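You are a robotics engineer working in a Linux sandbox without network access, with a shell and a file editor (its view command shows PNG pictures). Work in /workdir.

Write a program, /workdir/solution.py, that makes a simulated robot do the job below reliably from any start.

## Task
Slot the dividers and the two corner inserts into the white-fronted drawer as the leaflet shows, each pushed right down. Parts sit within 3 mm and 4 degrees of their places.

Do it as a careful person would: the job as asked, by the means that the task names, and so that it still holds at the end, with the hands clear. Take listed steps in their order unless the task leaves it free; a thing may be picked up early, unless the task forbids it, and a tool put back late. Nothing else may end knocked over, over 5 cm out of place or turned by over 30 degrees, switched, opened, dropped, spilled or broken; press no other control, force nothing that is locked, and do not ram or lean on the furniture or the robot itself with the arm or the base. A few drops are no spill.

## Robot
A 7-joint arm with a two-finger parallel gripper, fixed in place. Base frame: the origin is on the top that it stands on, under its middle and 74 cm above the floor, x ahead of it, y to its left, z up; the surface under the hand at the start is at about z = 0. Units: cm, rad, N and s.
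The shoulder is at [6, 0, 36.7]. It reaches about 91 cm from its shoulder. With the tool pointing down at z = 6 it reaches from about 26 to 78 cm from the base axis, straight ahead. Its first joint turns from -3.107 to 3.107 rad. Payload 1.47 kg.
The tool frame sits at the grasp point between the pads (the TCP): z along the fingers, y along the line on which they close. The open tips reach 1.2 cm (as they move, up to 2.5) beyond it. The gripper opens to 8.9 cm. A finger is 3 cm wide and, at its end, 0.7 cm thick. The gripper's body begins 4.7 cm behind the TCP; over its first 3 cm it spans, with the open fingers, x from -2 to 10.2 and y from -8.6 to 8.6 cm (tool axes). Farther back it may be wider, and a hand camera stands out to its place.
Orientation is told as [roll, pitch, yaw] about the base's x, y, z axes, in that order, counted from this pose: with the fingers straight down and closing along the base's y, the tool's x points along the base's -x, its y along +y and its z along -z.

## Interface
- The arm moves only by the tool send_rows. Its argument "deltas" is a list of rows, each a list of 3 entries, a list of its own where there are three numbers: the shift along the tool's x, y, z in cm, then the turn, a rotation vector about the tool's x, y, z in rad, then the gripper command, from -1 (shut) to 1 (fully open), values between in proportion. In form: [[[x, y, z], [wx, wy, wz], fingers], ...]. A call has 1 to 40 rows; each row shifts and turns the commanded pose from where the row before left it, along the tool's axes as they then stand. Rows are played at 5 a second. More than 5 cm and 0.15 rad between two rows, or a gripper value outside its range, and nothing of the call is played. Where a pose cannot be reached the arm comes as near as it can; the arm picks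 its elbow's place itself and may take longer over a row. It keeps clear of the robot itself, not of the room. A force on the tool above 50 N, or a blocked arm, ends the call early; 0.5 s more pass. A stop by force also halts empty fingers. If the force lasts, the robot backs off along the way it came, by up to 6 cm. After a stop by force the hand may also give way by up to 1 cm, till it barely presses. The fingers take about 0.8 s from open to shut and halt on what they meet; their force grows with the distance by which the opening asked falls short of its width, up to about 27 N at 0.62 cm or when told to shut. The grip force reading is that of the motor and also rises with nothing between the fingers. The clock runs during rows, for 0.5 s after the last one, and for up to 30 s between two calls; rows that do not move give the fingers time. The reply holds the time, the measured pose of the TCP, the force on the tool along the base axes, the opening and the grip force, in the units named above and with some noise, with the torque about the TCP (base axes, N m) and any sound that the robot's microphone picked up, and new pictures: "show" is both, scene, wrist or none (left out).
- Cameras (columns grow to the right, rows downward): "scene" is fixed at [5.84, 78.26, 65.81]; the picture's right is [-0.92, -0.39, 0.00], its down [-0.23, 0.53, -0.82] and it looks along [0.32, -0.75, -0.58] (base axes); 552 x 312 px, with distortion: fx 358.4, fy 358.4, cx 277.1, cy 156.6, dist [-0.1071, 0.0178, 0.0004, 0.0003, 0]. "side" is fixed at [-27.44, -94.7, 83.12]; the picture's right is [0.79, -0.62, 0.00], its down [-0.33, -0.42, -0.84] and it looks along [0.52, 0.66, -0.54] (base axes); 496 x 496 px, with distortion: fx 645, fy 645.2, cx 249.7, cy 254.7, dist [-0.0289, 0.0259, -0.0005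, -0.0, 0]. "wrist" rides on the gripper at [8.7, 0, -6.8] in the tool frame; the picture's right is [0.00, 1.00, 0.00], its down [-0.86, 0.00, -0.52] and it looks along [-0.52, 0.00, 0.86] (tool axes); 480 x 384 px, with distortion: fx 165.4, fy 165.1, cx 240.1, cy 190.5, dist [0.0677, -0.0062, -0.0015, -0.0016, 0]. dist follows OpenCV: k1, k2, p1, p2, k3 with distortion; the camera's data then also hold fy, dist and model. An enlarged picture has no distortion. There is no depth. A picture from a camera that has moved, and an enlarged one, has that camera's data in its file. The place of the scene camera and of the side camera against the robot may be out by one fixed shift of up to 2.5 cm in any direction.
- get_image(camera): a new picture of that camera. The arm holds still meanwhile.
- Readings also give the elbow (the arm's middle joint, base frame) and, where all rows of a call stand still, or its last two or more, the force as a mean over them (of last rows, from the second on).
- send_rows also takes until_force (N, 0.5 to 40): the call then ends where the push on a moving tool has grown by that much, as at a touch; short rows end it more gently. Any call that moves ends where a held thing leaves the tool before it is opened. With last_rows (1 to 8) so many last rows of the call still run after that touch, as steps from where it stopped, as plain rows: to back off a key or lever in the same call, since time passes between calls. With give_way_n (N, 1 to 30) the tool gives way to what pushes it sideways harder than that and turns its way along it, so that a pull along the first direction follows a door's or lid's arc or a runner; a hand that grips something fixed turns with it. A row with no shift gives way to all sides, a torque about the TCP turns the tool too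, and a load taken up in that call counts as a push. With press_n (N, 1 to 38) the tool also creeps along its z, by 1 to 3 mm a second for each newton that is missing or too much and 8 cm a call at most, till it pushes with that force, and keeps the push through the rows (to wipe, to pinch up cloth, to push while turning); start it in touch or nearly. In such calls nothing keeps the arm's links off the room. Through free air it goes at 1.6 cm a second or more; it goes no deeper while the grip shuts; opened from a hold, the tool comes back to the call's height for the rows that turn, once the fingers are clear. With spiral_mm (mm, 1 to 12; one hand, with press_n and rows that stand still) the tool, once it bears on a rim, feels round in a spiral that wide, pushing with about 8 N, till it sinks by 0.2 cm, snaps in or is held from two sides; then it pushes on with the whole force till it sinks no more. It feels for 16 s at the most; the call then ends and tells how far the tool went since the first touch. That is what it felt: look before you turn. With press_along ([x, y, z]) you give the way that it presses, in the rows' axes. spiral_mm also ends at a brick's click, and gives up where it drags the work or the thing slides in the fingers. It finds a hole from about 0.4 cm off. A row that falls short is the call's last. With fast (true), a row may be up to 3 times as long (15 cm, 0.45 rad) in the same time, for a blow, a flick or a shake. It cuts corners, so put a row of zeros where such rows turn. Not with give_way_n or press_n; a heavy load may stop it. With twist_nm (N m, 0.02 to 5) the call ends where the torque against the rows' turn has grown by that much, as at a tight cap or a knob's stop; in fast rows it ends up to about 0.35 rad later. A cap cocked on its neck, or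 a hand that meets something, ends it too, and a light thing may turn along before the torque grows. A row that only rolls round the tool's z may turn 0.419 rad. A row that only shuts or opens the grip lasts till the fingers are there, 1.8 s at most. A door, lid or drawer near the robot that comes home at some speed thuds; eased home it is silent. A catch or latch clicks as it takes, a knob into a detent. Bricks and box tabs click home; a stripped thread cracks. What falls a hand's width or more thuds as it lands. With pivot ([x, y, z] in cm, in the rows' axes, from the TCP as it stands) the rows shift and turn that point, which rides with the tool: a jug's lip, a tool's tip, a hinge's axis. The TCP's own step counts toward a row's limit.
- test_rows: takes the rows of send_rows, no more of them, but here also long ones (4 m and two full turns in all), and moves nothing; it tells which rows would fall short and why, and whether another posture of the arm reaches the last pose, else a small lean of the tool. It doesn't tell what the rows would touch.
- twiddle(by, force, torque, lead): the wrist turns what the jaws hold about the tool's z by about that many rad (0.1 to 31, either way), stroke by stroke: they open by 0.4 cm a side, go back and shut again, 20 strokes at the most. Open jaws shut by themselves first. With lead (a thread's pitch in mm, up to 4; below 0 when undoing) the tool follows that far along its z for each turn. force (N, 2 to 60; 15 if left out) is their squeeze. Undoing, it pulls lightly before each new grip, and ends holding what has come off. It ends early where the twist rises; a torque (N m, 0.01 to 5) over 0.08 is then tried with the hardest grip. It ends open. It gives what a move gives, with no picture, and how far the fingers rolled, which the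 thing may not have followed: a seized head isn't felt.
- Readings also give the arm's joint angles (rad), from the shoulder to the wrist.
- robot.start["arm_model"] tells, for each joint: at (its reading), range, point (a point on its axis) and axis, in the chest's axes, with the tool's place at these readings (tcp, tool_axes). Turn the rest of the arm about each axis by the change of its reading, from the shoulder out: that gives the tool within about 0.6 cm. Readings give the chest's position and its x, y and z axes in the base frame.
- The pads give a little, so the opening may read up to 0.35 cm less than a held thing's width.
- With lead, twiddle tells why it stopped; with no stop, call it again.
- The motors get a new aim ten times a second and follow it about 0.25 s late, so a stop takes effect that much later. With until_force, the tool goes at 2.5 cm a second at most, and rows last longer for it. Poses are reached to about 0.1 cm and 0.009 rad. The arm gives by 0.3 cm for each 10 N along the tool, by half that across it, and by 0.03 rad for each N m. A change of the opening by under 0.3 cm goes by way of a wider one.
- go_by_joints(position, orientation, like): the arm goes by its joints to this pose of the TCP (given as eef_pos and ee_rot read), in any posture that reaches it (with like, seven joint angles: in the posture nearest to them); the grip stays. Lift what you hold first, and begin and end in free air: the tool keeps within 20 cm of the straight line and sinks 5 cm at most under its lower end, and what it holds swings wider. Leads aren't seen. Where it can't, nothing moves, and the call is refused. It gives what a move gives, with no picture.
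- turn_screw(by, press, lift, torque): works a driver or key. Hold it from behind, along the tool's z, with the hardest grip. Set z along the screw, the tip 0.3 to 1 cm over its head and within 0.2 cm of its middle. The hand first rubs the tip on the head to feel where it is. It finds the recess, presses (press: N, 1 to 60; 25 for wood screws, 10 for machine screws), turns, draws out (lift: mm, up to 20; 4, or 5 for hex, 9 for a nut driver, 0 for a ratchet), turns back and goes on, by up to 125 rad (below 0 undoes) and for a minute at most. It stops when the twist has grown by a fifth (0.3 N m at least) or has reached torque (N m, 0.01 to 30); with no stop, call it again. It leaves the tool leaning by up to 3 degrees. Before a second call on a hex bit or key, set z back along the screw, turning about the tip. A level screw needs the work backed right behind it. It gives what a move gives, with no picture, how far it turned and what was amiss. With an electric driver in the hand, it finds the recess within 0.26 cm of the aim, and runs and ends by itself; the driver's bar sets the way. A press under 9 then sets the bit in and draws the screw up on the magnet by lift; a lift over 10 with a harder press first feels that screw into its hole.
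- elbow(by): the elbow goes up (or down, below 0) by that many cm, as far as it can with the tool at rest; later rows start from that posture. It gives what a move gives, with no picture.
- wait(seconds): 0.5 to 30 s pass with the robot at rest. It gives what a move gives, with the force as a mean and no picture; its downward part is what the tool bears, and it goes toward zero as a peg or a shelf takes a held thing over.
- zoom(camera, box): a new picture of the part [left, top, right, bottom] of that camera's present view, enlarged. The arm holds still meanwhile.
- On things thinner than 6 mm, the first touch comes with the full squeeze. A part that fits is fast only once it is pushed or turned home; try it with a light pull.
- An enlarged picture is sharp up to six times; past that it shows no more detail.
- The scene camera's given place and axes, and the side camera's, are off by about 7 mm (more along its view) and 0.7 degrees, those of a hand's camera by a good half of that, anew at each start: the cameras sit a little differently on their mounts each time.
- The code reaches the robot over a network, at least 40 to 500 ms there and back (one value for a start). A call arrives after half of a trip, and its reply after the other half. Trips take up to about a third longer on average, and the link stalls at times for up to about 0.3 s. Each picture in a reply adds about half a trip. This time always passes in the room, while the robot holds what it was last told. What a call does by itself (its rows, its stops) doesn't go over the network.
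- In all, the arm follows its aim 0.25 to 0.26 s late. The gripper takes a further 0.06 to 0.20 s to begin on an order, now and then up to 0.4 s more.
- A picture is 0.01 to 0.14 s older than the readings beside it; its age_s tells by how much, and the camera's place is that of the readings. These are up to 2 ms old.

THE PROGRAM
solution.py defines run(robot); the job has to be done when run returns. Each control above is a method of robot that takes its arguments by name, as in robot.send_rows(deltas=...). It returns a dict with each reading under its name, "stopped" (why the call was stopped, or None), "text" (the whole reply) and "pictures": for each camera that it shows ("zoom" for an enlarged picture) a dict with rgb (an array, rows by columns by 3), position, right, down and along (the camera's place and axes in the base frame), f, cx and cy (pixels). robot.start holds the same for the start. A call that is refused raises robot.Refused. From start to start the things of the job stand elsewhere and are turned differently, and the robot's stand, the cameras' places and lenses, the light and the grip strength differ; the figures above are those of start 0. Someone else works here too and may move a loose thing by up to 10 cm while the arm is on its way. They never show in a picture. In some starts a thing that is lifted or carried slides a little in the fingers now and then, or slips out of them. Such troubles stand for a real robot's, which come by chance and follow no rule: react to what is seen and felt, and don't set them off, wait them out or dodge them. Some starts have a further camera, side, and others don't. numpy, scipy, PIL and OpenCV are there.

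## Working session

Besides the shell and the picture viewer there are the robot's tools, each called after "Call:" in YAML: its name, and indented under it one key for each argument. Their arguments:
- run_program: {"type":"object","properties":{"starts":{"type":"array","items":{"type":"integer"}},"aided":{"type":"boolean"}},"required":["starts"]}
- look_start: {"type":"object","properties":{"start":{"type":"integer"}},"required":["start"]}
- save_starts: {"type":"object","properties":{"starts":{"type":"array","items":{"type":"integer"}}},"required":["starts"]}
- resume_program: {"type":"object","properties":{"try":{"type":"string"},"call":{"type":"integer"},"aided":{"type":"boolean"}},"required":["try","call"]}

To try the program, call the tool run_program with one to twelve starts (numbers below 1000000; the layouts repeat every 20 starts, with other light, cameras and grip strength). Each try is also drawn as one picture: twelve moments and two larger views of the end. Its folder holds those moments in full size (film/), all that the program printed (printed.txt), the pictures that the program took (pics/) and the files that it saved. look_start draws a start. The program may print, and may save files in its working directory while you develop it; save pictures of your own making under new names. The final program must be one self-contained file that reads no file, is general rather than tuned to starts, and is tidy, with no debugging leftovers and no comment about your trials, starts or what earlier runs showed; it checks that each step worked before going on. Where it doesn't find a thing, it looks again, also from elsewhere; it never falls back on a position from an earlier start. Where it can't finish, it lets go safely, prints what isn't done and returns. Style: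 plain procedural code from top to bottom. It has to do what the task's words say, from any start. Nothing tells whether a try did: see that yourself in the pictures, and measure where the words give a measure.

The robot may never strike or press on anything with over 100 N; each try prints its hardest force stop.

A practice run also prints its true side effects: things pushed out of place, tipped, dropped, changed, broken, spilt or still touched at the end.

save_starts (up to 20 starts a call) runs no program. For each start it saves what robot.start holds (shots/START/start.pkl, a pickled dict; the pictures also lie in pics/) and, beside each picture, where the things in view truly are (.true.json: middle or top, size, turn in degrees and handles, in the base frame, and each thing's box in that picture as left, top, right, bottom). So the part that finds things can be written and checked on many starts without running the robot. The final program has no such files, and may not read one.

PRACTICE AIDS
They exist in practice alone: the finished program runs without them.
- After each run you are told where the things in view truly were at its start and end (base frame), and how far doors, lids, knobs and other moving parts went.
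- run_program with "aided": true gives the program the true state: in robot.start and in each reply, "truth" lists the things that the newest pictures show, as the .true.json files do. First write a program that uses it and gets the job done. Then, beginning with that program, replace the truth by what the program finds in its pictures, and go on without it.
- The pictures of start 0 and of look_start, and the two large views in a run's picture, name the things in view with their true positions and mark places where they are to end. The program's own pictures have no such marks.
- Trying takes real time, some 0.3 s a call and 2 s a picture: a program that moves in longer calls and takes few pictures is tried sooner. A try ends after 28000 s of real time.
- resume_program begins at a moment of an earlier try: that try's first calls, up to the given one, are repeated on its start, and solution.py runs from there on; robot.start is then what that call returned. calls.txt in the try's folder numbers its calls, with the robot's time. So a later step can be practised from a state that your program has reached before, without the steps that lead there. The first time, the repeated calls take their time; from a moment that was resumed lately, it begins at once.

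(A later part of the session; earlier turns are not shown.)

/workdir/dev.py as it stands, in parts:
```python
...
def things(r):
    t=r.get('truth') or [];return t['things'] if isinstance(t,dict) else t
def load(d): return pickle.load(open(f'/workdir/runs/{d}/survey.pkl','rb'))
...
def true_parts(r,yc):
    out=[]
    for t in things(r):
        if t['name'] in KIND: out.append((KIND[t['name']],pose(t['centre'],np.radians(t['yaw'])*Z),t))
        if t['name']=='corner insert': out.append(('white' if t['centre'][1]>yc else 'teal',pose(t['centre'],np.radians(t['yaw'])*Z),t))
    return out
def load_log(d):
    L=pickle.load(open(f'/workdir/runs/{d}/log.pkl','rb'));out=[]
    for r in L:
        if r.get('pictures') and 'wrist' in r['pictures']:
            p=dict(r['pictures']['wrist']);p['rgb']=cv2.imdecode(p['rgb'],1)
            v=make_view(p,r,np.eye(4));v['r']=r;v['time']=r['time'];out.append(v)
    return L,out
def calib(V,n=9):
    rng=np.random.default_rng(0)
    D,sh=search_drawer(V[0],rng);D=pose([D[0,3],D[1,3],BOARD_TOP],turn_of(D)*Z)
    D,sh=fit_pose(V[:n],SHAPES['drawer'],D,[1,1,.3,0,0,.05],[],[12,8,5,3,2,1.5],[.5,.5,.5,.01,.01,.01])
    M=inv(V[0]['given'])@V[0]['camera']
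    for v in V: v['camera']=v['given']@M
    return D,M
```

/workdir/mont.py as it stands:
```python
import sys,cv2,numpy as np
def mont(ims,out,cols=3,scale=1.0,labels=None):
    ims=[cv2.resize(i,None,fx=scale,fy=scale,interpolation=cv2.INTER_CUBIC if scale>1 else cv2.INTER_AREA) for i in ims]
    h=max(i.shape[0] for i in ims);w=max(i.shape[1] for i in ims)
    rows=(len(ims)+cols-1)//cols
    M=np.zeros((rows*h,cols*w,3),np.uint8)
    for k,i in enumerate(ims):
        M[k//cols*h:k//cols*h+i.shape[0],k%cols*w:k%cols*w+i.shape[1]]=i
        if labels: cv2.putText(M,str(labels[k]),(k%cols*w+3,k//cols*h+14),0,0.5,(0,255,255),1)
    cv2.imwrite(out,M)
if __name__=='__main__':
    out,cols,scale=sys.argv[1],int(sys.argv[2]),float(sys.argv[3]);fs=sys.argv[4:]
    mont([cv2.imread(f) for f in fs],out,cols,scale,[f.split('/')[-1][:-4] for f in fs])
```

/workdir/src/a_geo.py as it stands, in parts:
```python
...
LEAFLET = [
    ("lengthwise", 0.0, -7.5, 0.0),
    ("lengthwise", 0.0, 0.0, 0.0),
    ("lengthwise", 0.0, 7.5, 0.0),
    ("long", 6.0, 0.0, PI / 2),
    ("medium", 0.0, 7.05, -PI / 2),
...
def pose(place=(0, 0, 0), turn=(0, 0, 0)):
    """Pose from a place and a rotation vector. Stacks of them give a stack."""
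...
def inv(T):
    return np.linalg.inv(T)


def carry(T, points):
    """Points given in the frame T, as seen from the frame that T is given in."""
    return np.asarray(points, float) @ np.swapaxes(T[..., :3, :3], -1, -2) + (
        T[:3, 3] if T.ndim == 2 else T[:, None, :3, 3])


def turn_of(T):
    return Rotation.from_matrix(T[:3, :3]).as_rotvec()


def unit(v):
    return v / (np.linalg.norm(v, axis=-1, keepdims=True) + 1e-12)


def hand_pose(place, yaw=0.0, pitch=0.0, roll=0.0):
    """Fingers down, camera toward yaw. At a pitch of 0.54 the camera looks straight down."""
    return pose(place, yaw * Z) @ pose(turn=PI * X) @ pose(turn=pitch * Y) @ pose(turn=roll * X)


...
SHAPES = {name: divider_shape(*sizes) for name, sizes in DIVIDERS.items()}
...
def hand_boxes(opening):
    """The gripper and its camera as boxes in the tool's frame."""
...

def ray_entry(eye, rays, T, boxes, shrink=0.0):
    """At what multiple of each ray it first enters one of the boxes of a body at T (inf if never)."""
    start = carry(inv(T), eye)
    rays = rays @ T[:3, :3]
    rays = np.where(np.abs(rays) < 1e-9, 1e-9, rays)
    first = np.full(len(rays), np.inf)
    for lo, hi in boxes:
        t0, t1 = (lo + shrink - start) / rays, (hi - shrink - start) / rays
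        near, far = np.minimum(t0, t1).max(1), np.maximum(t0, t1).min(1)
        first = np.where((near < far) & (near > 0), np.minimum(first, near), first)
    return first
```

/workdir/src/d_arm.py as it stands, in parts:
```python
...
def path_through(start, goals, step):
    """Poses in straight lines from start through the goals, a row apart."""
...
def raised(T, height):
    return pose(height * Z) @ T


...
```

View /workdir/v/a.png

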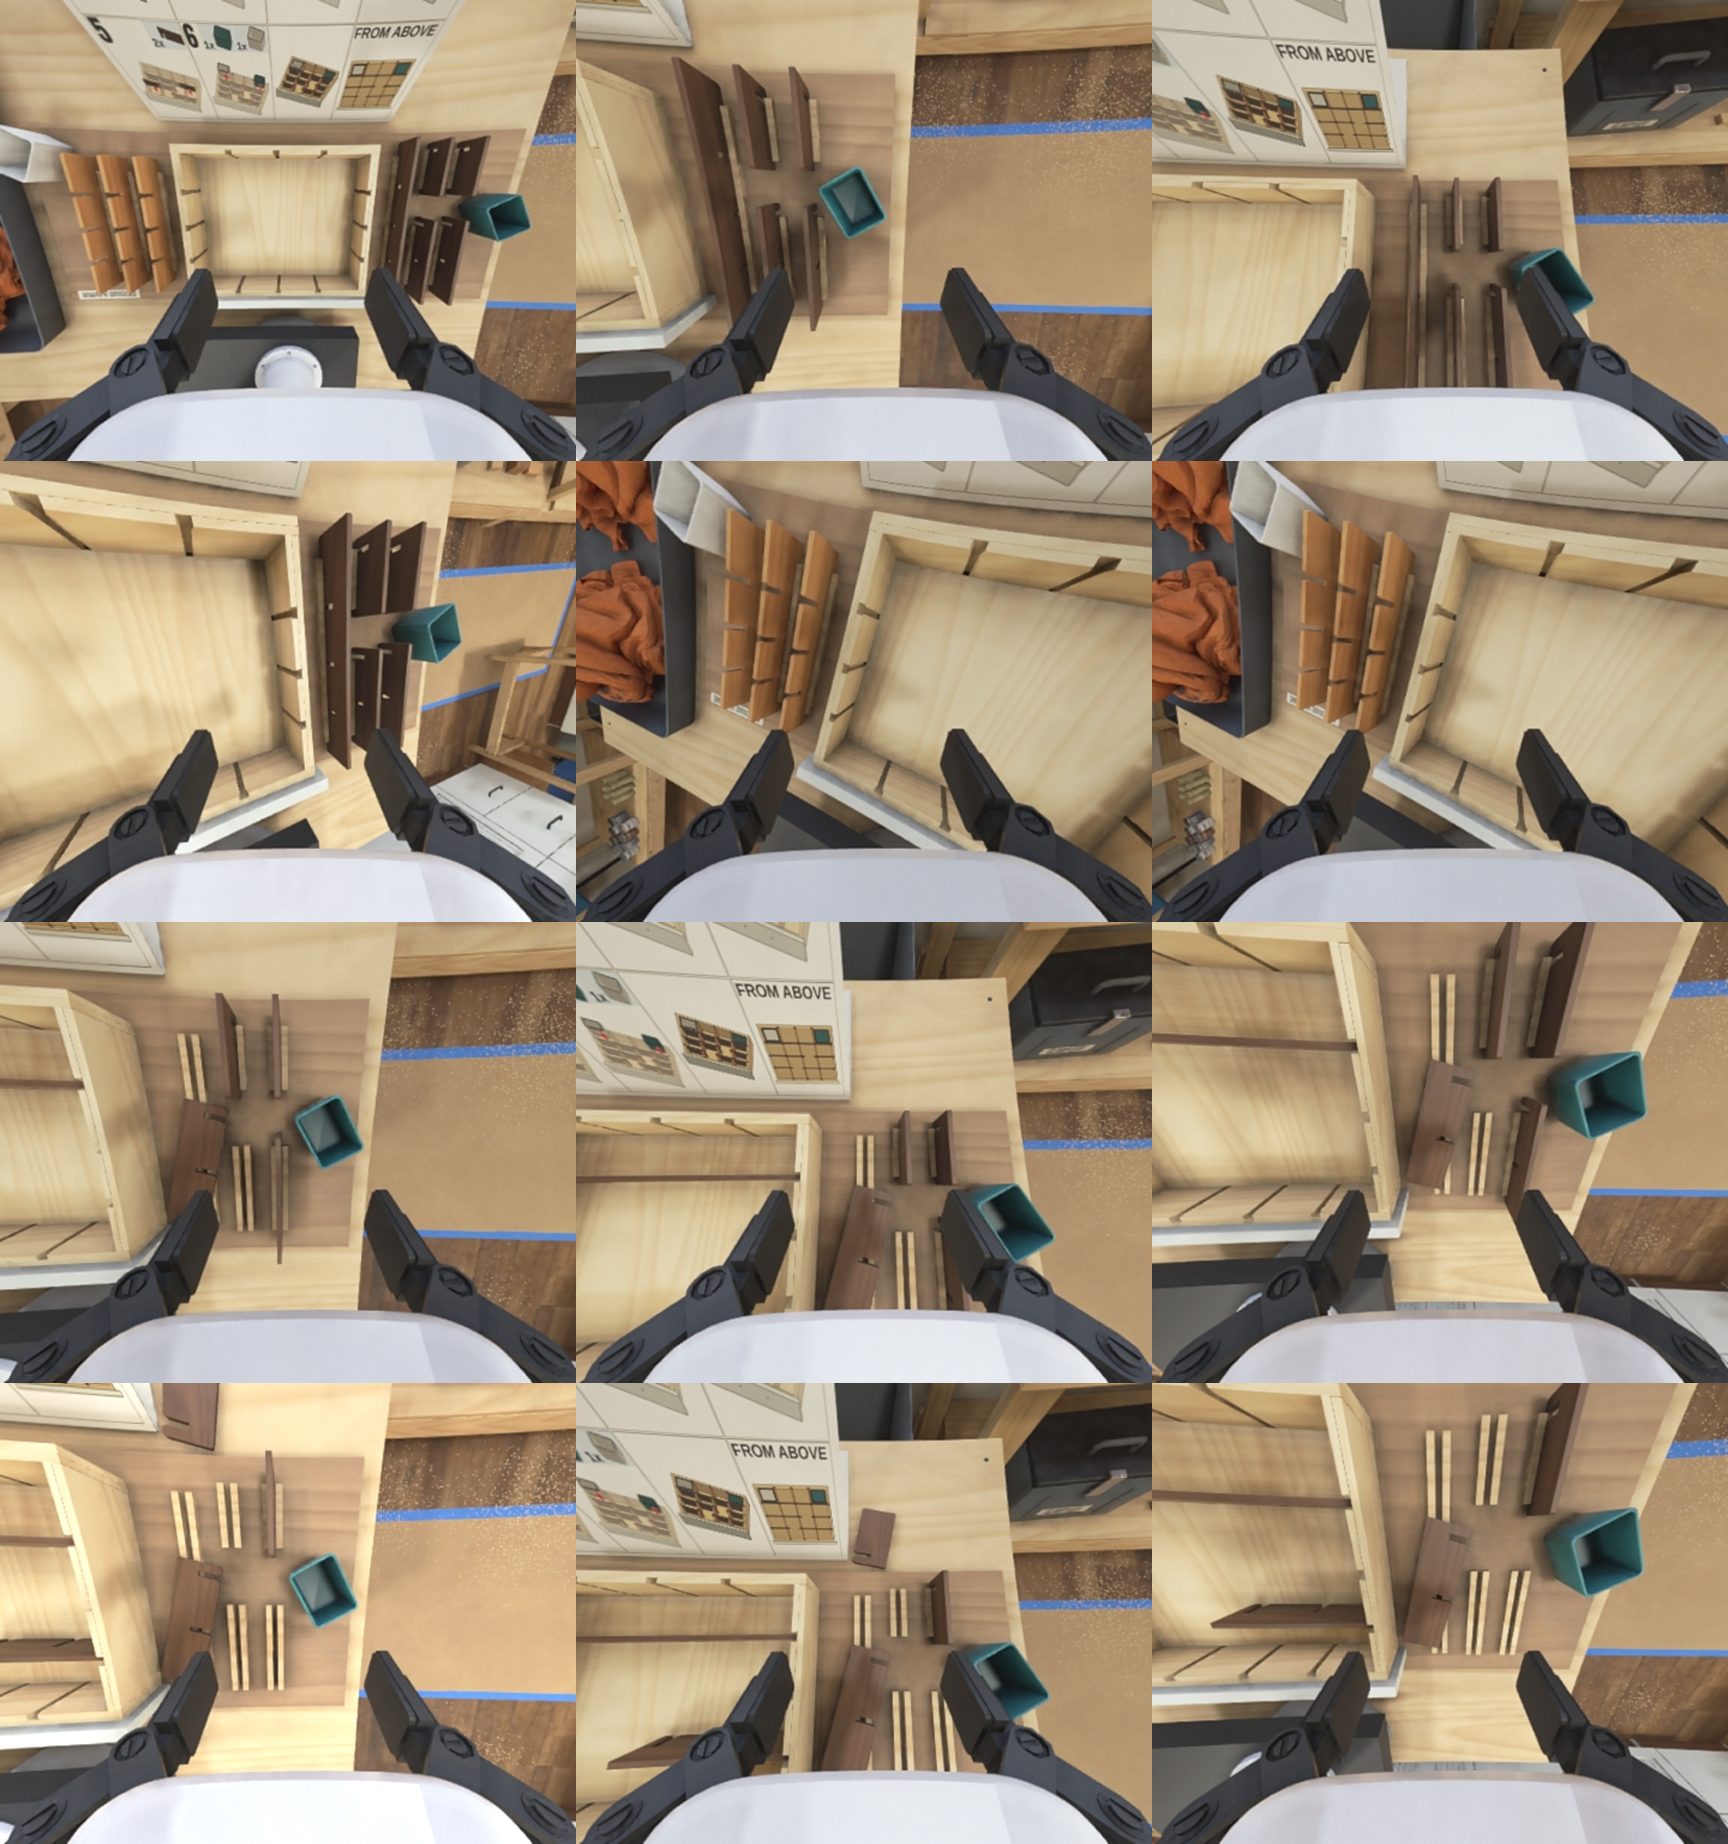

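```bash
cd /workdir && cat > ik.py <<'E'
from dev import *
M=pickle.load(open('shots/0/start.pkl','rb'))['arm_model'];RG=np.array(M['range'])
def fk(q):
    T=np.eye(4);J=[]
    for i in range(7):
        a=unit(np.array(M['axis'][i]));p=np.array(M['point'][i])+[0,0,36.7]
        J.append((T[:3,:3]@a,carry(T,p)))
        T=T@pose(p,a*(q[i]-M['at'][i]))@pose(-p)
    E=np.eye(4);u,_,vt=np.linalg.svd(np.array(M['tool_axes']).T);E[:3,:3]=u@vt;E[:3,3]=np.array(M['tcp'])+[0,0,36.7];T=T@E
    return T,np.array([np.r_[np.cross(a,T[:3,3]-p)/100,a] for a,p in J]).T
def step(q,G,lam=1e-4):
    for _ in range(30):
        T,J=fk(q);e=np.r_[(G[:3,3]-T[:3,3])/100,turn_of(G@inv(T))]
        if np.abs(e).max()<1e-5:break
        d=J.T@np.linalg.solve(J@J.T+lam*np.eye(6),e);q=q+d/max(1,np.abs(d).max()/0.1)
    return q
def follow(q,goals):
    Q=[]
    for G in path_through(fk(q)[0],goals,1.0): q=step(q,G);Q.append(q)
    return np.array(Q)
def like(G):
    b=np.arctan2(G[1,3],G[0,3]-6);return np.array([b,0,0,2.6,0,.5,b-np.arctan2(G[1,0],G[0,0])])
def inplane(G):
    l=like(G);q=step(l,G)
    for _ in range(30):
        T,J=fk(q);N=np.eye(7)-np.linalg.pinv(J)@J;q=step(q+0.5*N@(l-q),G)
    return q
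if __name__=='__main__':
    L=[r for r in pickle.load(open('runs/011_start10/log.pkl','rb')) if r['call']=='send_rows']
    for a,b in list(zip(L,L[1:]))[:40]:
        q=follow(np.array(a['joint angles']),[fk(b['joint angles'])[0]])[-1]
        print(b['time'],np.array(b['joint angles']).round(2),(q-b['joint angles']).round(2))
E
python3 ik.py
```

```text
12.8 [-0.63  0.82 -0.83  1.53  0.98  1.13 -1.76] [ 0.  0. -0. -0.  0.  0. -0.]
15.2 [-0.47  0.42 -0.73  2.15  1.37  0.91 -2.17] [-0. -0.  0.  0. -0. -0.  0.]
18.1 [ 1.12  0.48 -1.6   2.74  1.52  0.21 -1.81] [-2.75 -0.66  2.61  0.16 -1.1  -0.31  0.83]
22.0 [ 1.64  1.2  -1.55  2.82  1.11  0.68  0.63] [-0.    0.01  0.   -0.    0.01  0.01 -0.  ]
28.8 [ 1.32  0.3  -1.96  2.57  0.56  0.91 -2.66] [-0.42  1.05  0.19 -0.1   0.71  0.82  5.77]
32.8 [ 1.5   0.67 -2.07  2.83  1.16  1.21 -1.52] [ 0. -0. -0.  0. -0. -0.  0.]
34.0 [ 1.93  0.96 -2.11  3.03  1.49  1.16 -1.39] [-0.01  0.01  0.01 -0.    0.    0.01 -0.  ]
35.0 [ 1.93  0.97 -2.11  3.03  1.49  1.16 -1.38] [ 0. -0. -0.  0. -0. -0.  0.]
40.7 [ 2.08  1.1  -1.74  2.8   1.25  1.18 -0.7 ] [ 0. -0. -0.  0. -0. -0.  0.]
42.2 [ 1.96  1.05 -1.49  2.79  1.44  1.06 -0.77] [ 0.    0.01 -0.   -0.    0.    0.01 -0.  ]
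45.0 [ 1.84  1.08 -1.28  2.74  1.63  1.01 -0.85] [-0.   -0.01  0.   -0.   -0.   -0.   -0.  ]
46.8 [ 1.84  1.08 -1.28  2.74  1.63  1.01 -0.85] [ 0.  0. -0.  0.  0.  0.  0.]
47.6 [ 1.88  1.06 -1.35  2.76  1.57  1.02 -0.83] [ 0.  0. -0. -0.  0.  0. -0.]
51.0 [ 0.8   0.83 -1.52  2.47  1.09  0.98 -1.5 ] [ 0.    0.2  -0.04 -0.02  0.13  0.17 -0.07]
52.4 [ 0.8   0.83 -1.52  2.48  1.09  0.98 -1.5 ] [-0.  0. -0. -0.  0.  0. -0.]
55.0 [ 0.74  0.83 -1.43  2.47  1.14  0.93 -1.53] [ 0.  0. -0. -0.  0.  0. -0.]
57.6 [ 0.7   0.84 -1.36  2.47  1.19  0.9  -1.55] [ 0.  0. -0. -0.  0.  0. -0.]
61.1 [ 0.57  0.91 -1.16  2.43  1.35  0.83 -1.63] [-0. -0.  0.  0. -0. -0.  0.]
62.7 [ 0.57  0.91 -1.16  2.43  1.35  0.83 -1.63] [-0. -0.  0.  0. -0. -0.  0.]
63.7 [ 0.69  0.83 -1.33  2.47  1.2   0.87 -1.55] [ 0.    0.01 -0.   -0.    0.01  0.01 -0.  ]
65.3 [ 0.69  0.83 -1.32  2.47  1.2   0.87 -1.55] [ 0.  0. -0.  0.  0.  0. -0.]
67.2 [ 0.64  0.85 -1.27  2.46  1.25  0.86 -1.59] [-0.   -0.01  0.    0.   -0.01 -0.01  0.  ]
68.4 [ 0.81  0.8  -1.52  2.48  1.07  0.96 -1.49] [ 0.  0. -0. -0.  0.  0. -0.]
73.0 [ 0.78 -0.24 -0.48  2.86 -0.22  0.5   0.51] [ 1.41  1.33 -1.22 -0.11  1.48  0.68 -1.04]
74.6 [ 0.85  0.   -0.5   2.87  0.01  0.27  0.35] [ 0.01  0.   -0.01  0.    0.    0.   -0.  ]
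77.2 [ 0.67  0.24 -0.19  2.83  0.49  0.09  0.  ] [ 0.02  0.   -0.02 -0.    0.03  0.   -0.02]
78.9 [ 0.68  0.24 -0.2   2.83  0.48  0.09  0.  ] [-0. -0.  0.  0. -0. -0.  0.]
79.7 [ 0.78  0.16 -0.33  2.85  0.37  0.15  0.09] [ 0.  0. -0. -0.  0.  0. -0.]
83.1 [ 0.62 -0.18 -1.24  2.71 -0.35  0.51 -0.3 ] [-0.23  0.06  0.26  0.01  0.15 -0.02 -0.11]
84.5 [ 0.62 -0.18 -1.24  2.71 -0.35  0.51 -0.3 ] [ 0. -0. -0. -0. -0.  0.  0.]
87.2 [ 0.92 -0.04 -1.49  2.73 -0.09  0.42 -0.49] [-0.06  0.01  0.07  0.    0.04 -0.   -0.03]
88.1 [ 0.92 -0.04 -1.5   2.73 -0.09  0.42 -0.5 ] [-0. -0.  0.  0. -0.  0.  0.]
89.1 [ 0.92 -0.03 -1.51  2.73 -0.08  0.42 -0.51] [ 0. -0. -0. -0. -0.  0.  0.]
91.7 [ 0.66  0.16 -1.15  2.72  0.39  0.38 -0.85] [ 0.  0. -0.  0.  0.  0. -0.]
93.2 [ 0.56  0.2  -1.02  2.71  0.5   0.36 -0.93] [ 0.  0. -0. -0.  0.  0. -0.]
96.2 [ 0.26  0.36 -0.66  2.66  0.86  0.29 -1.2 ] [ 0.01  0.   -0.01 -0.    0.01  0.   -0.  ]
97.9 [ 0.26  0.36 -0.66  2.65  0.86  0.29 -1.19] [ 0.  0. -0. -0.  0.  0. -0.]
98.9 [ 0.58  0.17 -1.06  2.72  0.42  0.36 -0.87] [ 0.01  0.   -0.01 -0.    0.01  0.   -0.01]
100.7 [ 0.58  0.17 -1.06  2.72  0.42  0.37 -0.87] [ 0.  0. -0.  0.  0.  0. -0.]
102.6 [ 0.45  0.24 -0.9   2.7   0.58  0.34 -0.99] [ 0.  0. -0. -0.  0.  0. -0.]
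```

```bash
cd /workdir && cat > ik2.py <<'E'
from ik import *
HB=hand_boxes(8.9);HP=np.array([[a,b,c] for lo,hi in HB for a in(lo[0],hi[0]) for b in(lo[1],hi[1]) for c in(lo[2],hi[2])])
def exc(q0,q1):
    P=np.array([carry(fk(q0+(q1-q0)*s)[0],HP) for s in np.linspace(0,1,25)]).reshape(-1,3)
    return P[:,2].min().round(1),(52.2+P[:,2]*12.8/26.5-P[:,0]).min().round(1)
OFF=dict(lengthwise=0,long=2.3,medium=1.9,short=-.5,teal=0,white=0)
for yc in(2,-8,-18):
    src=[(33.5,22.8,0),(33.5,28,0),(33.5,33.2,0),(33.5,-22.8,0),(26.7,-28,0),(26.7,-33.2,0),(44,-28,0),(44,-33.2,0),(42,-41,-1.5),(42,40,1.5)]
    for (kind,x,y,yaw),(sx,sy,syaw) in zip(LEAFLET,src):
        G=hand_pose([OFF[kind],0,2.05]);S=pose([sx,sy+yc,3.65],syaw*Z)@G;E=pose([34.3+x,y+yc,4.45],yaw*Z)@G
        q0=inplane(raised(S,10))
        goals=[S,raised(S,9.2)]
        if yaw and kind not in('teal','white'): goals.append(pose([max(E[0,3],33),(E[1,3]+S[1,3])/2,15])@pose(turn=turn_of(E)))
        goals+=[raised(E,8.4),E,raised(E,13)]
        Q=follow(q0,goals);m=np.minimum(Q-RG[:,0],RG[:,1]-Q).min(0)
        q1=inplane(raised(E,13))
        print(yc,kind,'margin',m.round(2),'end',Q[-1].round(1),'maxstep',np.abs(np.diff(Q,axis=0)).max().round(2),'reset',exc(Q[-1],q1))
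E
python3 ik2.py
```

```text
2 lengthwise margin [2.32 1.57 2.41 0.25 2.54 1.77 2.32] end [ 0.3 -0.5 -0.5  2.8 -0.3  0.7  0.1] maxstep 0.17 reset (np.float64(18.3), np.float64(18.5))
2 lengthwise margin [2.23 1.57 2.53 0.25 2.63 1.76 2.23] end [ 0.5 -0.5 -0.4  2.9 -0.3  0.7  0.3] maxstep 0.14 reset (np.float64(18.3), np.float64(18.5))
2 lengthwise margin [2.15 1.57 2.69 0.3  2.77 1.77 2.15] end [ 0.6 -0.4 -0.3  2.8 -0.2  0.7  0.5] maxstep 0.08 reset (np.float64(18.3), np.float64(18.5))
2 long margin [2.44 1.72 2.65 0.46 2.74 1.85 1.24] end [-0.3 -0.2  0.4  2.7  0.1  0.7 -1.5] maxstep 0.09 reset (np.float64(18.3), np.float64(14.6))
2 medium margin [2.2  1.53 2.08 0.26 2.32 1.81 0.71] end [-0.4 -0.5  0.8  2.8  0.5  0.8  1.4] maxstep 0.27 reset (np.float64(18.3), np.float64(20.6))
2 medium margin [2.11 1.28 2.56 0.06 2.51 1.66 0.89] end [-0.4 -0.7  0.4  3.   0.3  0.8 -2. ] maxstep 0.5 reset (np.float64(18.3), np.float64(26.6))
2 short margin [2.45 1.42 2.26 0.14 2.39 1.74 0.48] end [ 0.  -0.6  0.6  2.9  0.5  0.8  1.8] maxstep 0.35 reset (np.float64(18.3), np.float64(26.6))
2 short margin [2.23 1.49 2.6  0.3  2.7  1.78 0.85] end [-0.7 -0.4  0.4  2.8  0.2  0.7 -2.1] maxstep 0.11 reset (np.float64(18.3), np.float64(20.6))
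2 teal margin [2.1  1.4  2.35 0.61 2.53 1.96 1.18] end [-0.9 -0.1  0.7  2.5  0.1  0.7 -1.9] maxstep 0.08 reset (np.float64(18.3), np.float64(11.5))
2 white margin [1.97 1.35 2.31 0.65 2.5  1.99 1.12] end [ 1.1 -0.  -0.7  2.5 -0.   0.7  1.9] maxstep 0.08 reset (np.float64(18.3), np.float64(11.5))
-8 lengthwise margin [2.56 1.71 2.36 0.24 2.53 1.76 2.17] end [ 0.1 -0.3 -0.6  2.7 -0.3  0.7 -0.3] maxstep 0.11 reset (np.float64(18.3), np.float64(18.5))
-8 lengthwise margin [2.43 1.6  2.41 0.25 2.55 1.78 2.41] end [ 0.2 -0.4 -0.5  2.8 -0.3  0.7 -0. ] maxstep 0.15 reset (np.float64(18.3), np.float64(18.5))
-8 lengthwise margin [2.31 1.57 2.51 0.25 2.62 1.76 2.31] end [ 0.4 -0.5 -0.5  2.9 -0.3  0.7  0.2] maxstep 0.15 reset (np.float64(18.3), np.float64(18.5))
-8 long margin [2.25 1.61 2.58 0.47 2.69 1.86 1.02] end [-0.6 -0.2  0.5  2.7  0.1  0.7 -1.8] maxstep 0.09 reset (np.float64(18.3), np.float64(14.6))
-8 medium margin [2.04 1.58 2.53 0.25 2.63 1.76 1.28] end [-0.5 -0.4  0.4  2.9  0.3  0.7  1.3] maxstep 0.14 reset (np.float64(18.3), np.float64(20.6))
-8 medium margin [1.96 1.46 2.5  0.17 2.58 1.72 0.7 ] end [-0.9 -0.6  0.4  2.9  0.3  0.8 -2.4] maxstep 0.25 reset (np.float64(18.3), np.float64(26.6))
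-8 short margin [2.29 1.29 2.62 0.06 2.58 1.66 1.02] end [-0.1 -0.7  0.3  3.   0.3  0.8  1.5] maxstep 0.43 reset (np.float64(18.3), np.float64(26.6))
-8 short margin [1.95 1.34 2.61 0.45 2.71 1.85 0.72] end [-1.  -0.2  0.4  2.7  0.1  0.7 -2.3] maxstep 0.11 reset (np.float64(18.3), np.float64(20.6))
-8 teal margin [1.77 1.21 2.25 0.74 2.46 2.04 1.07] end [-1.3  0.1  0.8  2.4 -0.1  0.7 -2. ] maxstep 0.08 reset (np.float64(18.0), np.float64(11.4))
-8 white margin [2.29 1.5  2.44 0.57 2.59 1.93 1.32] end [ 0.7 -0.1 -0.6  2.6 -0.1  0.7  1.7] maxstep 0.08 reset (np.float64(18.3), np.float64(11.5))
-18 lengthwise margin [2.72 1.69 2.49 0.23 2.62 1.7  2.  ] end [-0.2 -0.1 -0.6  2.5 -0.1  0.7 -0.7] maxstep 0.05 reset (np.float64(18.3), np.float64(18.5))
-18 lengthwise margin [2.71 1.76 2.43 0.24 2.58 1.72 2.14] end [-0.  -0.3 -0.6  2.7 -0.2  0.7 -0.4] maxstep 0.08 reset (np.float64(18.3), np.float64(18.5))
-18 lengthwise margin [2.55 1.64 2.43 0.24 2.57 1.76 2.35] end [ 0.1 -0.4 -0.5  2.8 -0.3  0.7 -0.1] maxstep 0.13 reset (np.float64(18.3), np.float64(18.5))
-18 long margin [2.04 1.45 2.57 0.57 2.68 1.92 0.89] end [-0.9 -0.1  0.5  2.6  0.1  0.7 -2.1] maxstep 0.09 reset (np.float64(18.3), np.float64(14.6))
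-18 medium margin [1.94 1.44 2.92 0.34 3.01 1.78 1.88] end [-0.5 -0.3  0.1  2.8  0.   0.7  1.1] maxstep 0.11 reset (np.float64(18.3), np.float64(20.6))
-18 medium margin [1.74 1.33 2.54 0.38 2.65 1.82 0.52] end [-1.3 -0.3  0.5  2.7  0.2  0.7 -2.5] maxstep 0.08 reset (np.float64(18.3), np.float64(26.6))
-18 short margin [2.17 1.25 2.81 0.08 2.97 1.66 1.74] end [-0.3 -0.7  0.1  3.   0.   0.8  1.2] maxstep 0.08 reset (np.float64(18.3), np.float64(26.6))
-18 short margin [1.78 1.13 2.61 0.68 2.71 1.97 0.66] end [-1.2  0.   0.4  2.5 -0.   0.7 -2.4] maxstep 0.1 reset (np.float64(18.3), np.float64(20.6))
-18 teal margin [1.62 0.9  2.27 0.96 2.42 1.99 1.04] end [-1.4  0.3  0.8  2.2 -0.3  0.8 -2. ] maxstep 0.09 reset (np.float64(17.0), np.float64(11.1))
-18 white margin [2.51 1.62 2.54 0.55 2.66 1.93 1.61] end [ 0.3 -0.1 -0.5  2.5 -0.1  0.7  1.4] maxstep 0.08 reset (np.float64(18.3), np.float64(11.5))
```

```bash
cd /workdir && python3 - <<'E'
import re
s=open('src/a_geo.py').read()
old=s[s.index('def ray_entry'):]
new='''def ray_entry(eye, rays, T, boxes, shrink=0.0):
    """At what multiple of each ray it first enters one of the boxes of a body at T (inf if never)."""
    start = carry(inv(T), eye)
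    rays = rays @ T[:3, :3]
    rays = np.where(np.abs(rays) < 1e-9, 1e-9, rays)

    def span(lo, hi, some):
        t0, t1 = (lo + shrink - start) / some, (hi - shrink - start) / some
        return np.minimum(t0, t1).max(1), np.maximum(t0, t1).min(1)

    near, far = span(boxes[:, 0].min(0), boxes[:, 1].max(0), rays)
    index = np.flatnonzero((near < far) & (far > 0))
    first = np.full(len(rays), np.inf)
    for lo, hi in boxes:
        near, far = span(lo, hi, rays[index])
        first[index] = np.where((near < far) & (near > 0), np.minimum(first[index], near), first[index])
    return first
'''
open('src/a_geo.py','w').write(s.replace(old,new))
E
cat >> src/b_see.py <<'E'


def depth_map(view, T, boxes, shrink=0.0):
    """The depth of a body at every second pixel of a view (inf where it isn't seen)."""
    height, width = view["image"].shape[:2]
    if "rays" not in view:
        pixels = np.stack(np.meshgrid(np.arange(0.5, width, 2), np.arange(0.5, height, 2)), -1).reshape(-1, 1, 2)
        flat = cv2.undistortPoints((pixels - view["centre"]) / view["f"], np.eye(3), np.array(view["dist"], float))
        view["rays"] = np.insert(flat[:, 0], 2, 1, axis=1)
    camera = view["camera"]
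    return ray_entry(camera[:3, 3], view["rays"] @ camera[:3, :3].T, T, boxes, shrink).reshape(height // 2, width // 2)
E
cat > t11.py <<'E'
from dev import *
data={}
for s in (0,5,9,10,14,15,17,18):
    L,V=load_log(f'011_start{s}');D,M=calib(V)
    P={}
    for v in V[:9]:
        for k,T,t in true_parts(v['r'],D[1,3]): P[tuple(t['centre'])]=(k,T)
    P=list(P.values())
    data[s]=dict(D=D,M=M,P=P,V=[{k:x for k,x in v.items() if k in('given','camera','tool','opening','f','centre','dist','time')}|dict(image=v['image'].astype(np.uint8),truth=things(v['r'])) for v in V])
    print(s,len(P),len(V))
pickle.dump(data,open('d011.pkl','wb'))
E
time python3 t11.py
cat > t12.py <<'E'
from dev import *
data=pickle.load(open('d011.pkl','rb'));S={}
for s,d in data.items():
    refs=[]
    for v in d['V'][:9]:
        v['image']=v['image'].astype(np.float32)
        t0=time.time()
        dm=[depth_map(v,v['tool'],hand_boxes(v['opening']),-0.15),depth_map(v,d['D'],SHAPES['drawer']['boxes'][1:]),depth_map(v,d['D'],SHAPES['drawer']['boxes'][:1]),depth_map(v,pose([33.5,d['D'][1,3],0]),np.array([[[-17,-44,0],[17,44,.9]]]))]+[depth_map(v,T,SHAPES[k]['boxes']) for k,T in d['P']]
        names=['hand','maple','front','board']+[SHAPES[k]['colour'] for k,T in d['P']]
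        dm=np.array(dm);lab=np.where(np.isinf(dm.min(0)),-1,dm.argmin(0))
        im=np.log(cv2.resize(v['image'],None,fx=.5,fy=.5,interpolation=cv2.INTER_AREA)+16)
        ref=np.median(im[lab==1],0);refs.append(ref)
        c=im-ref;f=np.stack([c.mean(2),c[...,0]-c[...,1],c[...,1]-c[...,2]],-1)
        for i,n in enumerate(names):
            m=cv2.erode((lab==i).astype(np.uint8),np.ones((2,2),np.uint8))>0
            S.setdefault(n,{}).setdefault(s,[]).append(f[m])
    print(s,time.time()-t0,np.array([(r.mean(),r[0]-r[1],r[1]-r[2]) for r in refs]).T.round(2).tolist())
for n in S:
    if n in('hand',):continue
    print(n)
    for s in S[n]:
        a=np.concatenate(S[n][s]);print('  ',s,len(a),np.percentile(a,[5,50,95],axis=0).T.round(2).tolist())
pickle.dump(S,open('col2.pkl','wb'))
E
python3 t12.py
```

```text
0 10 21
5 10 35
9 10 36
10 10 35
14 10 29
15 10 35
17 10 42
18 10 29
0 0.36362791061401367 [[5.130000114440918, 5.179999828338623, 5.260000228881836, 5.239999771118164, 5.230000019073486, 5.119999885559082, 5.340000152587891, 5.170000076293945, 4.989999771118164], [0.15000000596046448, 0.1599999964237213, 0.14000000059604645, 0.14000000059604645, 0.14000000059604645, 0.18000000715255737, 0.12999999523162842, 0.15000000596046448, 0.18000000715255737], [0.2199999988079071, 0.20999999344348907, 0.2199999988079071, 0.2199999988079071, 0.2199999988079071, 0.2199999988079071, 0.20999999344348907, 0.20999999344348907, 0.20000000298023224]]
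5 0.4019649028778076 [[5.349999904632568, 5.349999904632568, 5.289999961853027, 5.230000019073486, 5.329999923706055, 5.340000152587891, 5.269999980926514, 5.329999923706055, 5.300000190734863], [0.1599999964237213, 0.14000000059604645, 0.17000000178813934, 0.18000000715255737, 0.17000000178813934, 0.1599999964237213, 0.17000000178813934, 0.1599999964237213, 0.1599999964237213], [0.33000001311302185, 0.3199999928474426, 0.3400000035762787, 0.3499999940395355, 0.3400000035762787, 0.3400000035762787, 0.33000001311302185, 0.3199999928474426, 0.3199999928474426]]
9 0.39237403869628906 [[5.260000228881836, 5.150000095367432, 5.28000020980835, 5.329999923706055, 5.28000020980835, 5.210000038146973, 5.190000057220459, 5.420000076293945, 5.21999979019165], [0.10000000149011612, 0.11999999731779099, 0.09000000357627869, 0.10000000149011612, 0.10000000149011612, 0.12999999523162842, 0.09000000357627869, 0.09000000357627869, 0.09000000357627869], [0.23000000417232513, 0.25, 0.2199999988079071, 0.23999999463558197, 0.23000000417232513, 0.25, 0.20999999344348907, 0.20999999344348907, 0.20999999344348907]]
10 0.35500502586364746 [[5.139999866485596, 5.050000190734863, 5.210000038146973, 5.210000038146973, 5.059999942779541, 5.179999828338623, 5.070000171661377, 5.199999809265137, 5.25], [0.1599999964237213, 0.2199999988079071, 0.17000000178813934, 0.15000000596046448, 0.17000000178813934, 0.1599999964237213, 0.15000000596046448, 0.15000000596046448, 0.14000000059604645], [0.27000001072883606, 0.36000001430511475, 0.2800000011920929, 0.27000001072883606, 0.28999999165534973, 0.28999999165534973, 0.27000001072883606, 0.27000001072883606, 0.2800000011920929]]
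14 0.2908153533935547 [[5.230000019073486, 5.190000057220459, 5.150000095367432, 5.239999771118164, 5.25, 5.21999979019165, 5.300000190734863, 5.21999979019165, 5.130000114440918], [0.11999999731779099, 0.12999999523162842, 0.10999999940395355, 0.10999999940395355, 0.10999999940395355, 0.12999999523162842, 0.10999999940395355, 0.11999999731779099, 0.12999999523162842], [0.23000000417232513, 0.23000000417232513, 0.23999999463558197, 0.23999999463558197, 0.23000000417232513, 0.23999999463558197, 0.23999999463558197, 0.23000000417232513, 0.23000000417232513]]
15 0.34674954414367676 [[5.329999923706055, 5.110000133514404, 5.25, 5.170000076293945, 5.21999979019165, 5.230000019073486, 5.28000020980835, 5.429999828338623, 5.010000228881836], [0.14000000059604645, 0.1899999976158142, 0.14000000059604645, 0.1599999964237213, 0.1599999964237213, 0.1599999964237213, 0.12999999523162842, 0.11999999731779099, 0.23000000417232513], [0.25999999046325684, 0.2800000011920929, 0.2800000011920929, 0.27000001072883606, 0.27000001072883606, 0.27000001072883606, 0.25999999046325684, 0.25, 0.2800000011920929]]
17 0.32732605934143066 [[5.190000057220459, 5.110000133514404, 5.239999771118164, 5.260000228881836, 5.210000038146973, 5.21999979019165, 5.159999847412109, 5.159999847412109, 5.190000057220459], [0.15000000596046448, 0.1599999964237213, 0.14000000059604645, 0.15000000596046448, 0.15000000596046448, 0.15000000596046448, 0.15000000596046448, 0.15000000596046448, 0.15000000596046448], [0.1899999976158142, 0.18000000715255737, 0.20000000298023224, 0.20999999344348907, 0.20000000298023224, 0.20000000298023224, 0.20000000298023224, 0.1899999976158142, 0.1899999976158142]]
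18 0.34506988525390625 [[5.0, 4.820000171661377, 5.010000228881836, 5.159999847412109, 5.159999847412109, 4.920000076293945, 5.010000228881836, 5.070000171661377, 5.059999942779541], [0.1599999964237213, 0.20999999344348907, 0.17000000178813934, 0.1599999964237213, 0.15000000596046448, 0.17000000178813934, 0.18000000715255737, 0.1599999964237213, 0.1599999964237213], [0.23999999463558197, 0.33000001311302185, 0.25, 0.25999999046325684, 0.25, 0.23999999463558197, 0.25, 0.25, 0.25]]
maple
   0 79210 [[-0.46, 0.0, 0.2], [-0.06, -0.0, 0.08], [-0.05, -0.0, 0.11]]
   5 98103 [[-0.51, -0.0, 0.2], [-0.12, 0.0, 0.13], [-0.16, -0.01, 0.12]]
   9 96623 [[-0.49, 0.0, 0.14], [-0.04, 0.0, 0.09], [-0.06, -0.01, 0.11]]
   10 101855 [[-0.6, 0.0, 0.23], [-0.09, -0.0, 0.11], [-0.1, -0.01, 0.12]]
   14 81027 [[-0.46, -0.0, 0.17], [-0.05, -0.0, 0.08], [-0.05, -0.01, 0.1]]
   15 73441 [[-0.62, -0.0, 0.18], [-0.06, -0.0, 0.1], [-0.06, -0.0, 0.1]]
   17 100975 [[-0.49, 0.0, 0.17], [-0.04, -0.0, 0.07], [-0.05, -0.0, 0.1]]
   18 77135 [[-0.49, -0.0, 0.23], [-0.05, -0.0, 0.06], [-0.04, 0.0, 0.12]]
front
   0 3910 [[-0.05, 0.22, 0.36], [-0.18, -0.14, -0.09], [-0.25, -0.21, -0.16]]
   5 5235 [[0.1, 0.21, 0.33], [-0.17, -0.13, -0.09], [-0.31, -0.25, -0.2]]
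   9 4746 [[-0.2, 0.14, 0.28], [-0.15, -0.11, -0.09], [-0.26, -0.21, -0.17]]
   10 5406 [[0.03, 0.3, 0.38], [-0.18, -0.15, -0.12], [-0.29, -0.25, -0.21]]
   14 3064 [[0.02, 0.19, 0.28], [-0.18, -0.14, -0.1], [-0.26, -0.22, -0.18]]
   15 2621 [[-0.21, 0.21, 0.53], [-0.21, -0.13, -0.09], [-0.26, -0.22, -0.15]]
   17 4911 [[0.1, 0.25, 0.38], [-0.16, -0.14, -0.11], [-0.23, -0.21, -0.17]]
   18 2997 [[0.04, 0.22, 0.56], [-0.2, -0.15, -0.11], [-0.3, -0.22, -0.17]]
board
   0 24560 [[-0.84, -0.46, -0.12], [0.02, 0.05, 0.09], [-0.07, -0.03, 0.01]]
   5 24533 [[-0.83, -0.47, -0.16], [0.07, 0.11, 0.17], [-0.07, -0.02, 0.05]]
   9 20508 [[-0.95, -0.44, -0.09], [0.04, 0.08, 0.12], [-0.06, -0.02, 0.03]]
   10 23877 [[-0.79, -0.43, -0.09], [-0.03, 0.07, 0.11], [-0.16, -0.04, 0.0]]
   14 25547 [[-0.79, -0.46, -0.13], [0.02, 0.05, 0.08], [-0.07, -0.04, 0.01]]
   15 24221 [[-0.95, -0.41, -0.01], [-0.02, 0.06, 0.12], [-0.07, -0.03, 0.01]]
   17 21603 [[-0.75, -0.39, -0.03], [0.02, 0.05, 0.08], [-0.07, -0.03, 0.01]]
   18 24493 [[-0.79, -0.39, 0.07], [-0.01, 0.04, 0.07], [-0.11, -0.03, 0.02]]
orange
   0 6171 [[-0.82, -0.52, 0.02], [0.08, 0.19, 0.26], [0.02, 0.13, 0.2]]
   5 6944 [[-0.91, -0.55, -0.13], [0.11, 0.28, 0.35], [0.01, 0.2, 0.27]]
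   9 9848 [[-0.91, -0.57, -0.25], [0.12, 0.25, 0.29], [0.05, 0.2, 0.24]]
   10 7428 [[-0.81, -0.5, -0.05], [0.09, 0.27, 0.31], [0.01, 0.19, 0.26]]
   14 6821 [[-0.85, -0.55, -0.14], [0.06, 0.19, 0.24], [0.0, 0.12, 0.22]]
   15 5682 [[-0.89, -0.47, 0.17], [0.02, 0.18, 0.26], [0.01, 0.13, 0.23]]
   17 7697 [[-0.82, -0.59, -0.19], [0.08, 0.21, 0.25], [0.01, 0.13, 0.19]]
   18 6462 [[-0.86, -0.56, -0.04], [0.04, 0.19, 0.23], [-0.0, 0.13, 0.22]]
walnut
   0 12054 [[-1.24, -1.02, -0.48], [0.05, 0.11, 0.17], [-0.1, -0.06, 0.01]]
   5 13667 [[-1.17, -0.91, -0.4], [0.1, 0.15, 0.25], [-0.11, -0.04, 0.06]]
   9 11779 [[-1.33, -1.08, -0.44], [0.05, 0.12, 0.18], [-0.11, -0.06, 0.01]]
   10 14215 [[-1.13, -0.93, -0.57], [-0.0, 0.11, 0.16], [-0.19, -0.07, -0.01]]
   14 12426 [[-1.17, -0.94, -0.43], [0.05, 0.11, 0.15], [-0.1, -0.05, 0.01]]
   15 15888 [[-1.27, -1.04, -0.38], [0.04, 0.11, 0.17], [-0.11, -0.06, 0.01]]
   17 13616 [[-1.1, -0.9, -0.44], [0.04, 0.1, 0.15], [-0.09, -0.05, 0.02]]
   18 12047 [[-1.14, -0.9, -0.4], [0.02, 0.11, 0.17], [-0.14, -0.05, 0.02]]
white
   0 1987 [[-0.73, -0.24, 0.23], [-0.13, -0.09, 0.02], [-0.22, -0.17, -0.06]]
   5 1932 [[-0.66, -0.22, 0.26], [-0.15, -0.05, 0.11], [-0.28, -0.16, -0.04]]
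   9 3230 [[-0.35, -0.0, 0.15], [-0.1, -0.06, 0.02], [-0.23, -0.15, -0.08]]
   10 1965 [[-0.36, 0.27, 0.4], [-0.16, -0.12, 0.03], [-0.27, -0.23, -0.09]]
   14 1498 [[-0.76, -0.32, 0.13], [-0.13, -0.1, -0.0], [-0.22, -0.19, -0.11]]
   15 1309 [[-0.75, -0.13, 0.23], [-0.22, -0.12, -0.03], [-0.29, -0.23, -0.13]]
   17 1887 [[-0.42, -0.09, 0.18], [-0.13, -0.09, 0.02], [-0.22, -0.19, -0.09]]
   18 1463 [[-0.74, -0.3, 0.26], [-0.15, -0.1, 0.01], [-0.23, -0.18, -0.09]]
teal
   0 2227 [[-1.44, -0.88, -0.35], [-0.69, -0.49, -0.17], [-0.32, -0.24, -0.13]]
   5 2016 [[-1.49, -0.84, -0.16], [-0.68, -0.47, -0.15], [-0.32, -0.27, -0.13]]
   9 1763 [[-1.5, -0.94, -0.38], [-0.65, -0.44, -0.12], [-0.33, -0.23, -0.13]]
   10 1722 [[-1.36, -0.82, -0.36], [-0.77, -0.6, -0.3], [-0.39, -0.31, -0.24]]
   14 2095 [[-1.34, -0.8, -0.36], [-0.68, -0.53, -0.18], [-0.31, -0.25, -0.17]]
   15 2468 [[-1.35, -0.85, -0.21], [-0.67, -0.52, -0.2], [-0.3, -0.24, -0.15]]
   17 1781 [[-1.27, -0.78, -0.34], [-0.7, -0.55, -0.18], [-0.3, -0.26, -0.15]]
   18 1813 [[-1.25, -0.66, -0.31], [-0.77, -0.63, -0.26], [-0.34, -0.27, -0.18]]
real	0m45.983s
user	0m51.523s
sys	0m1.183s
```

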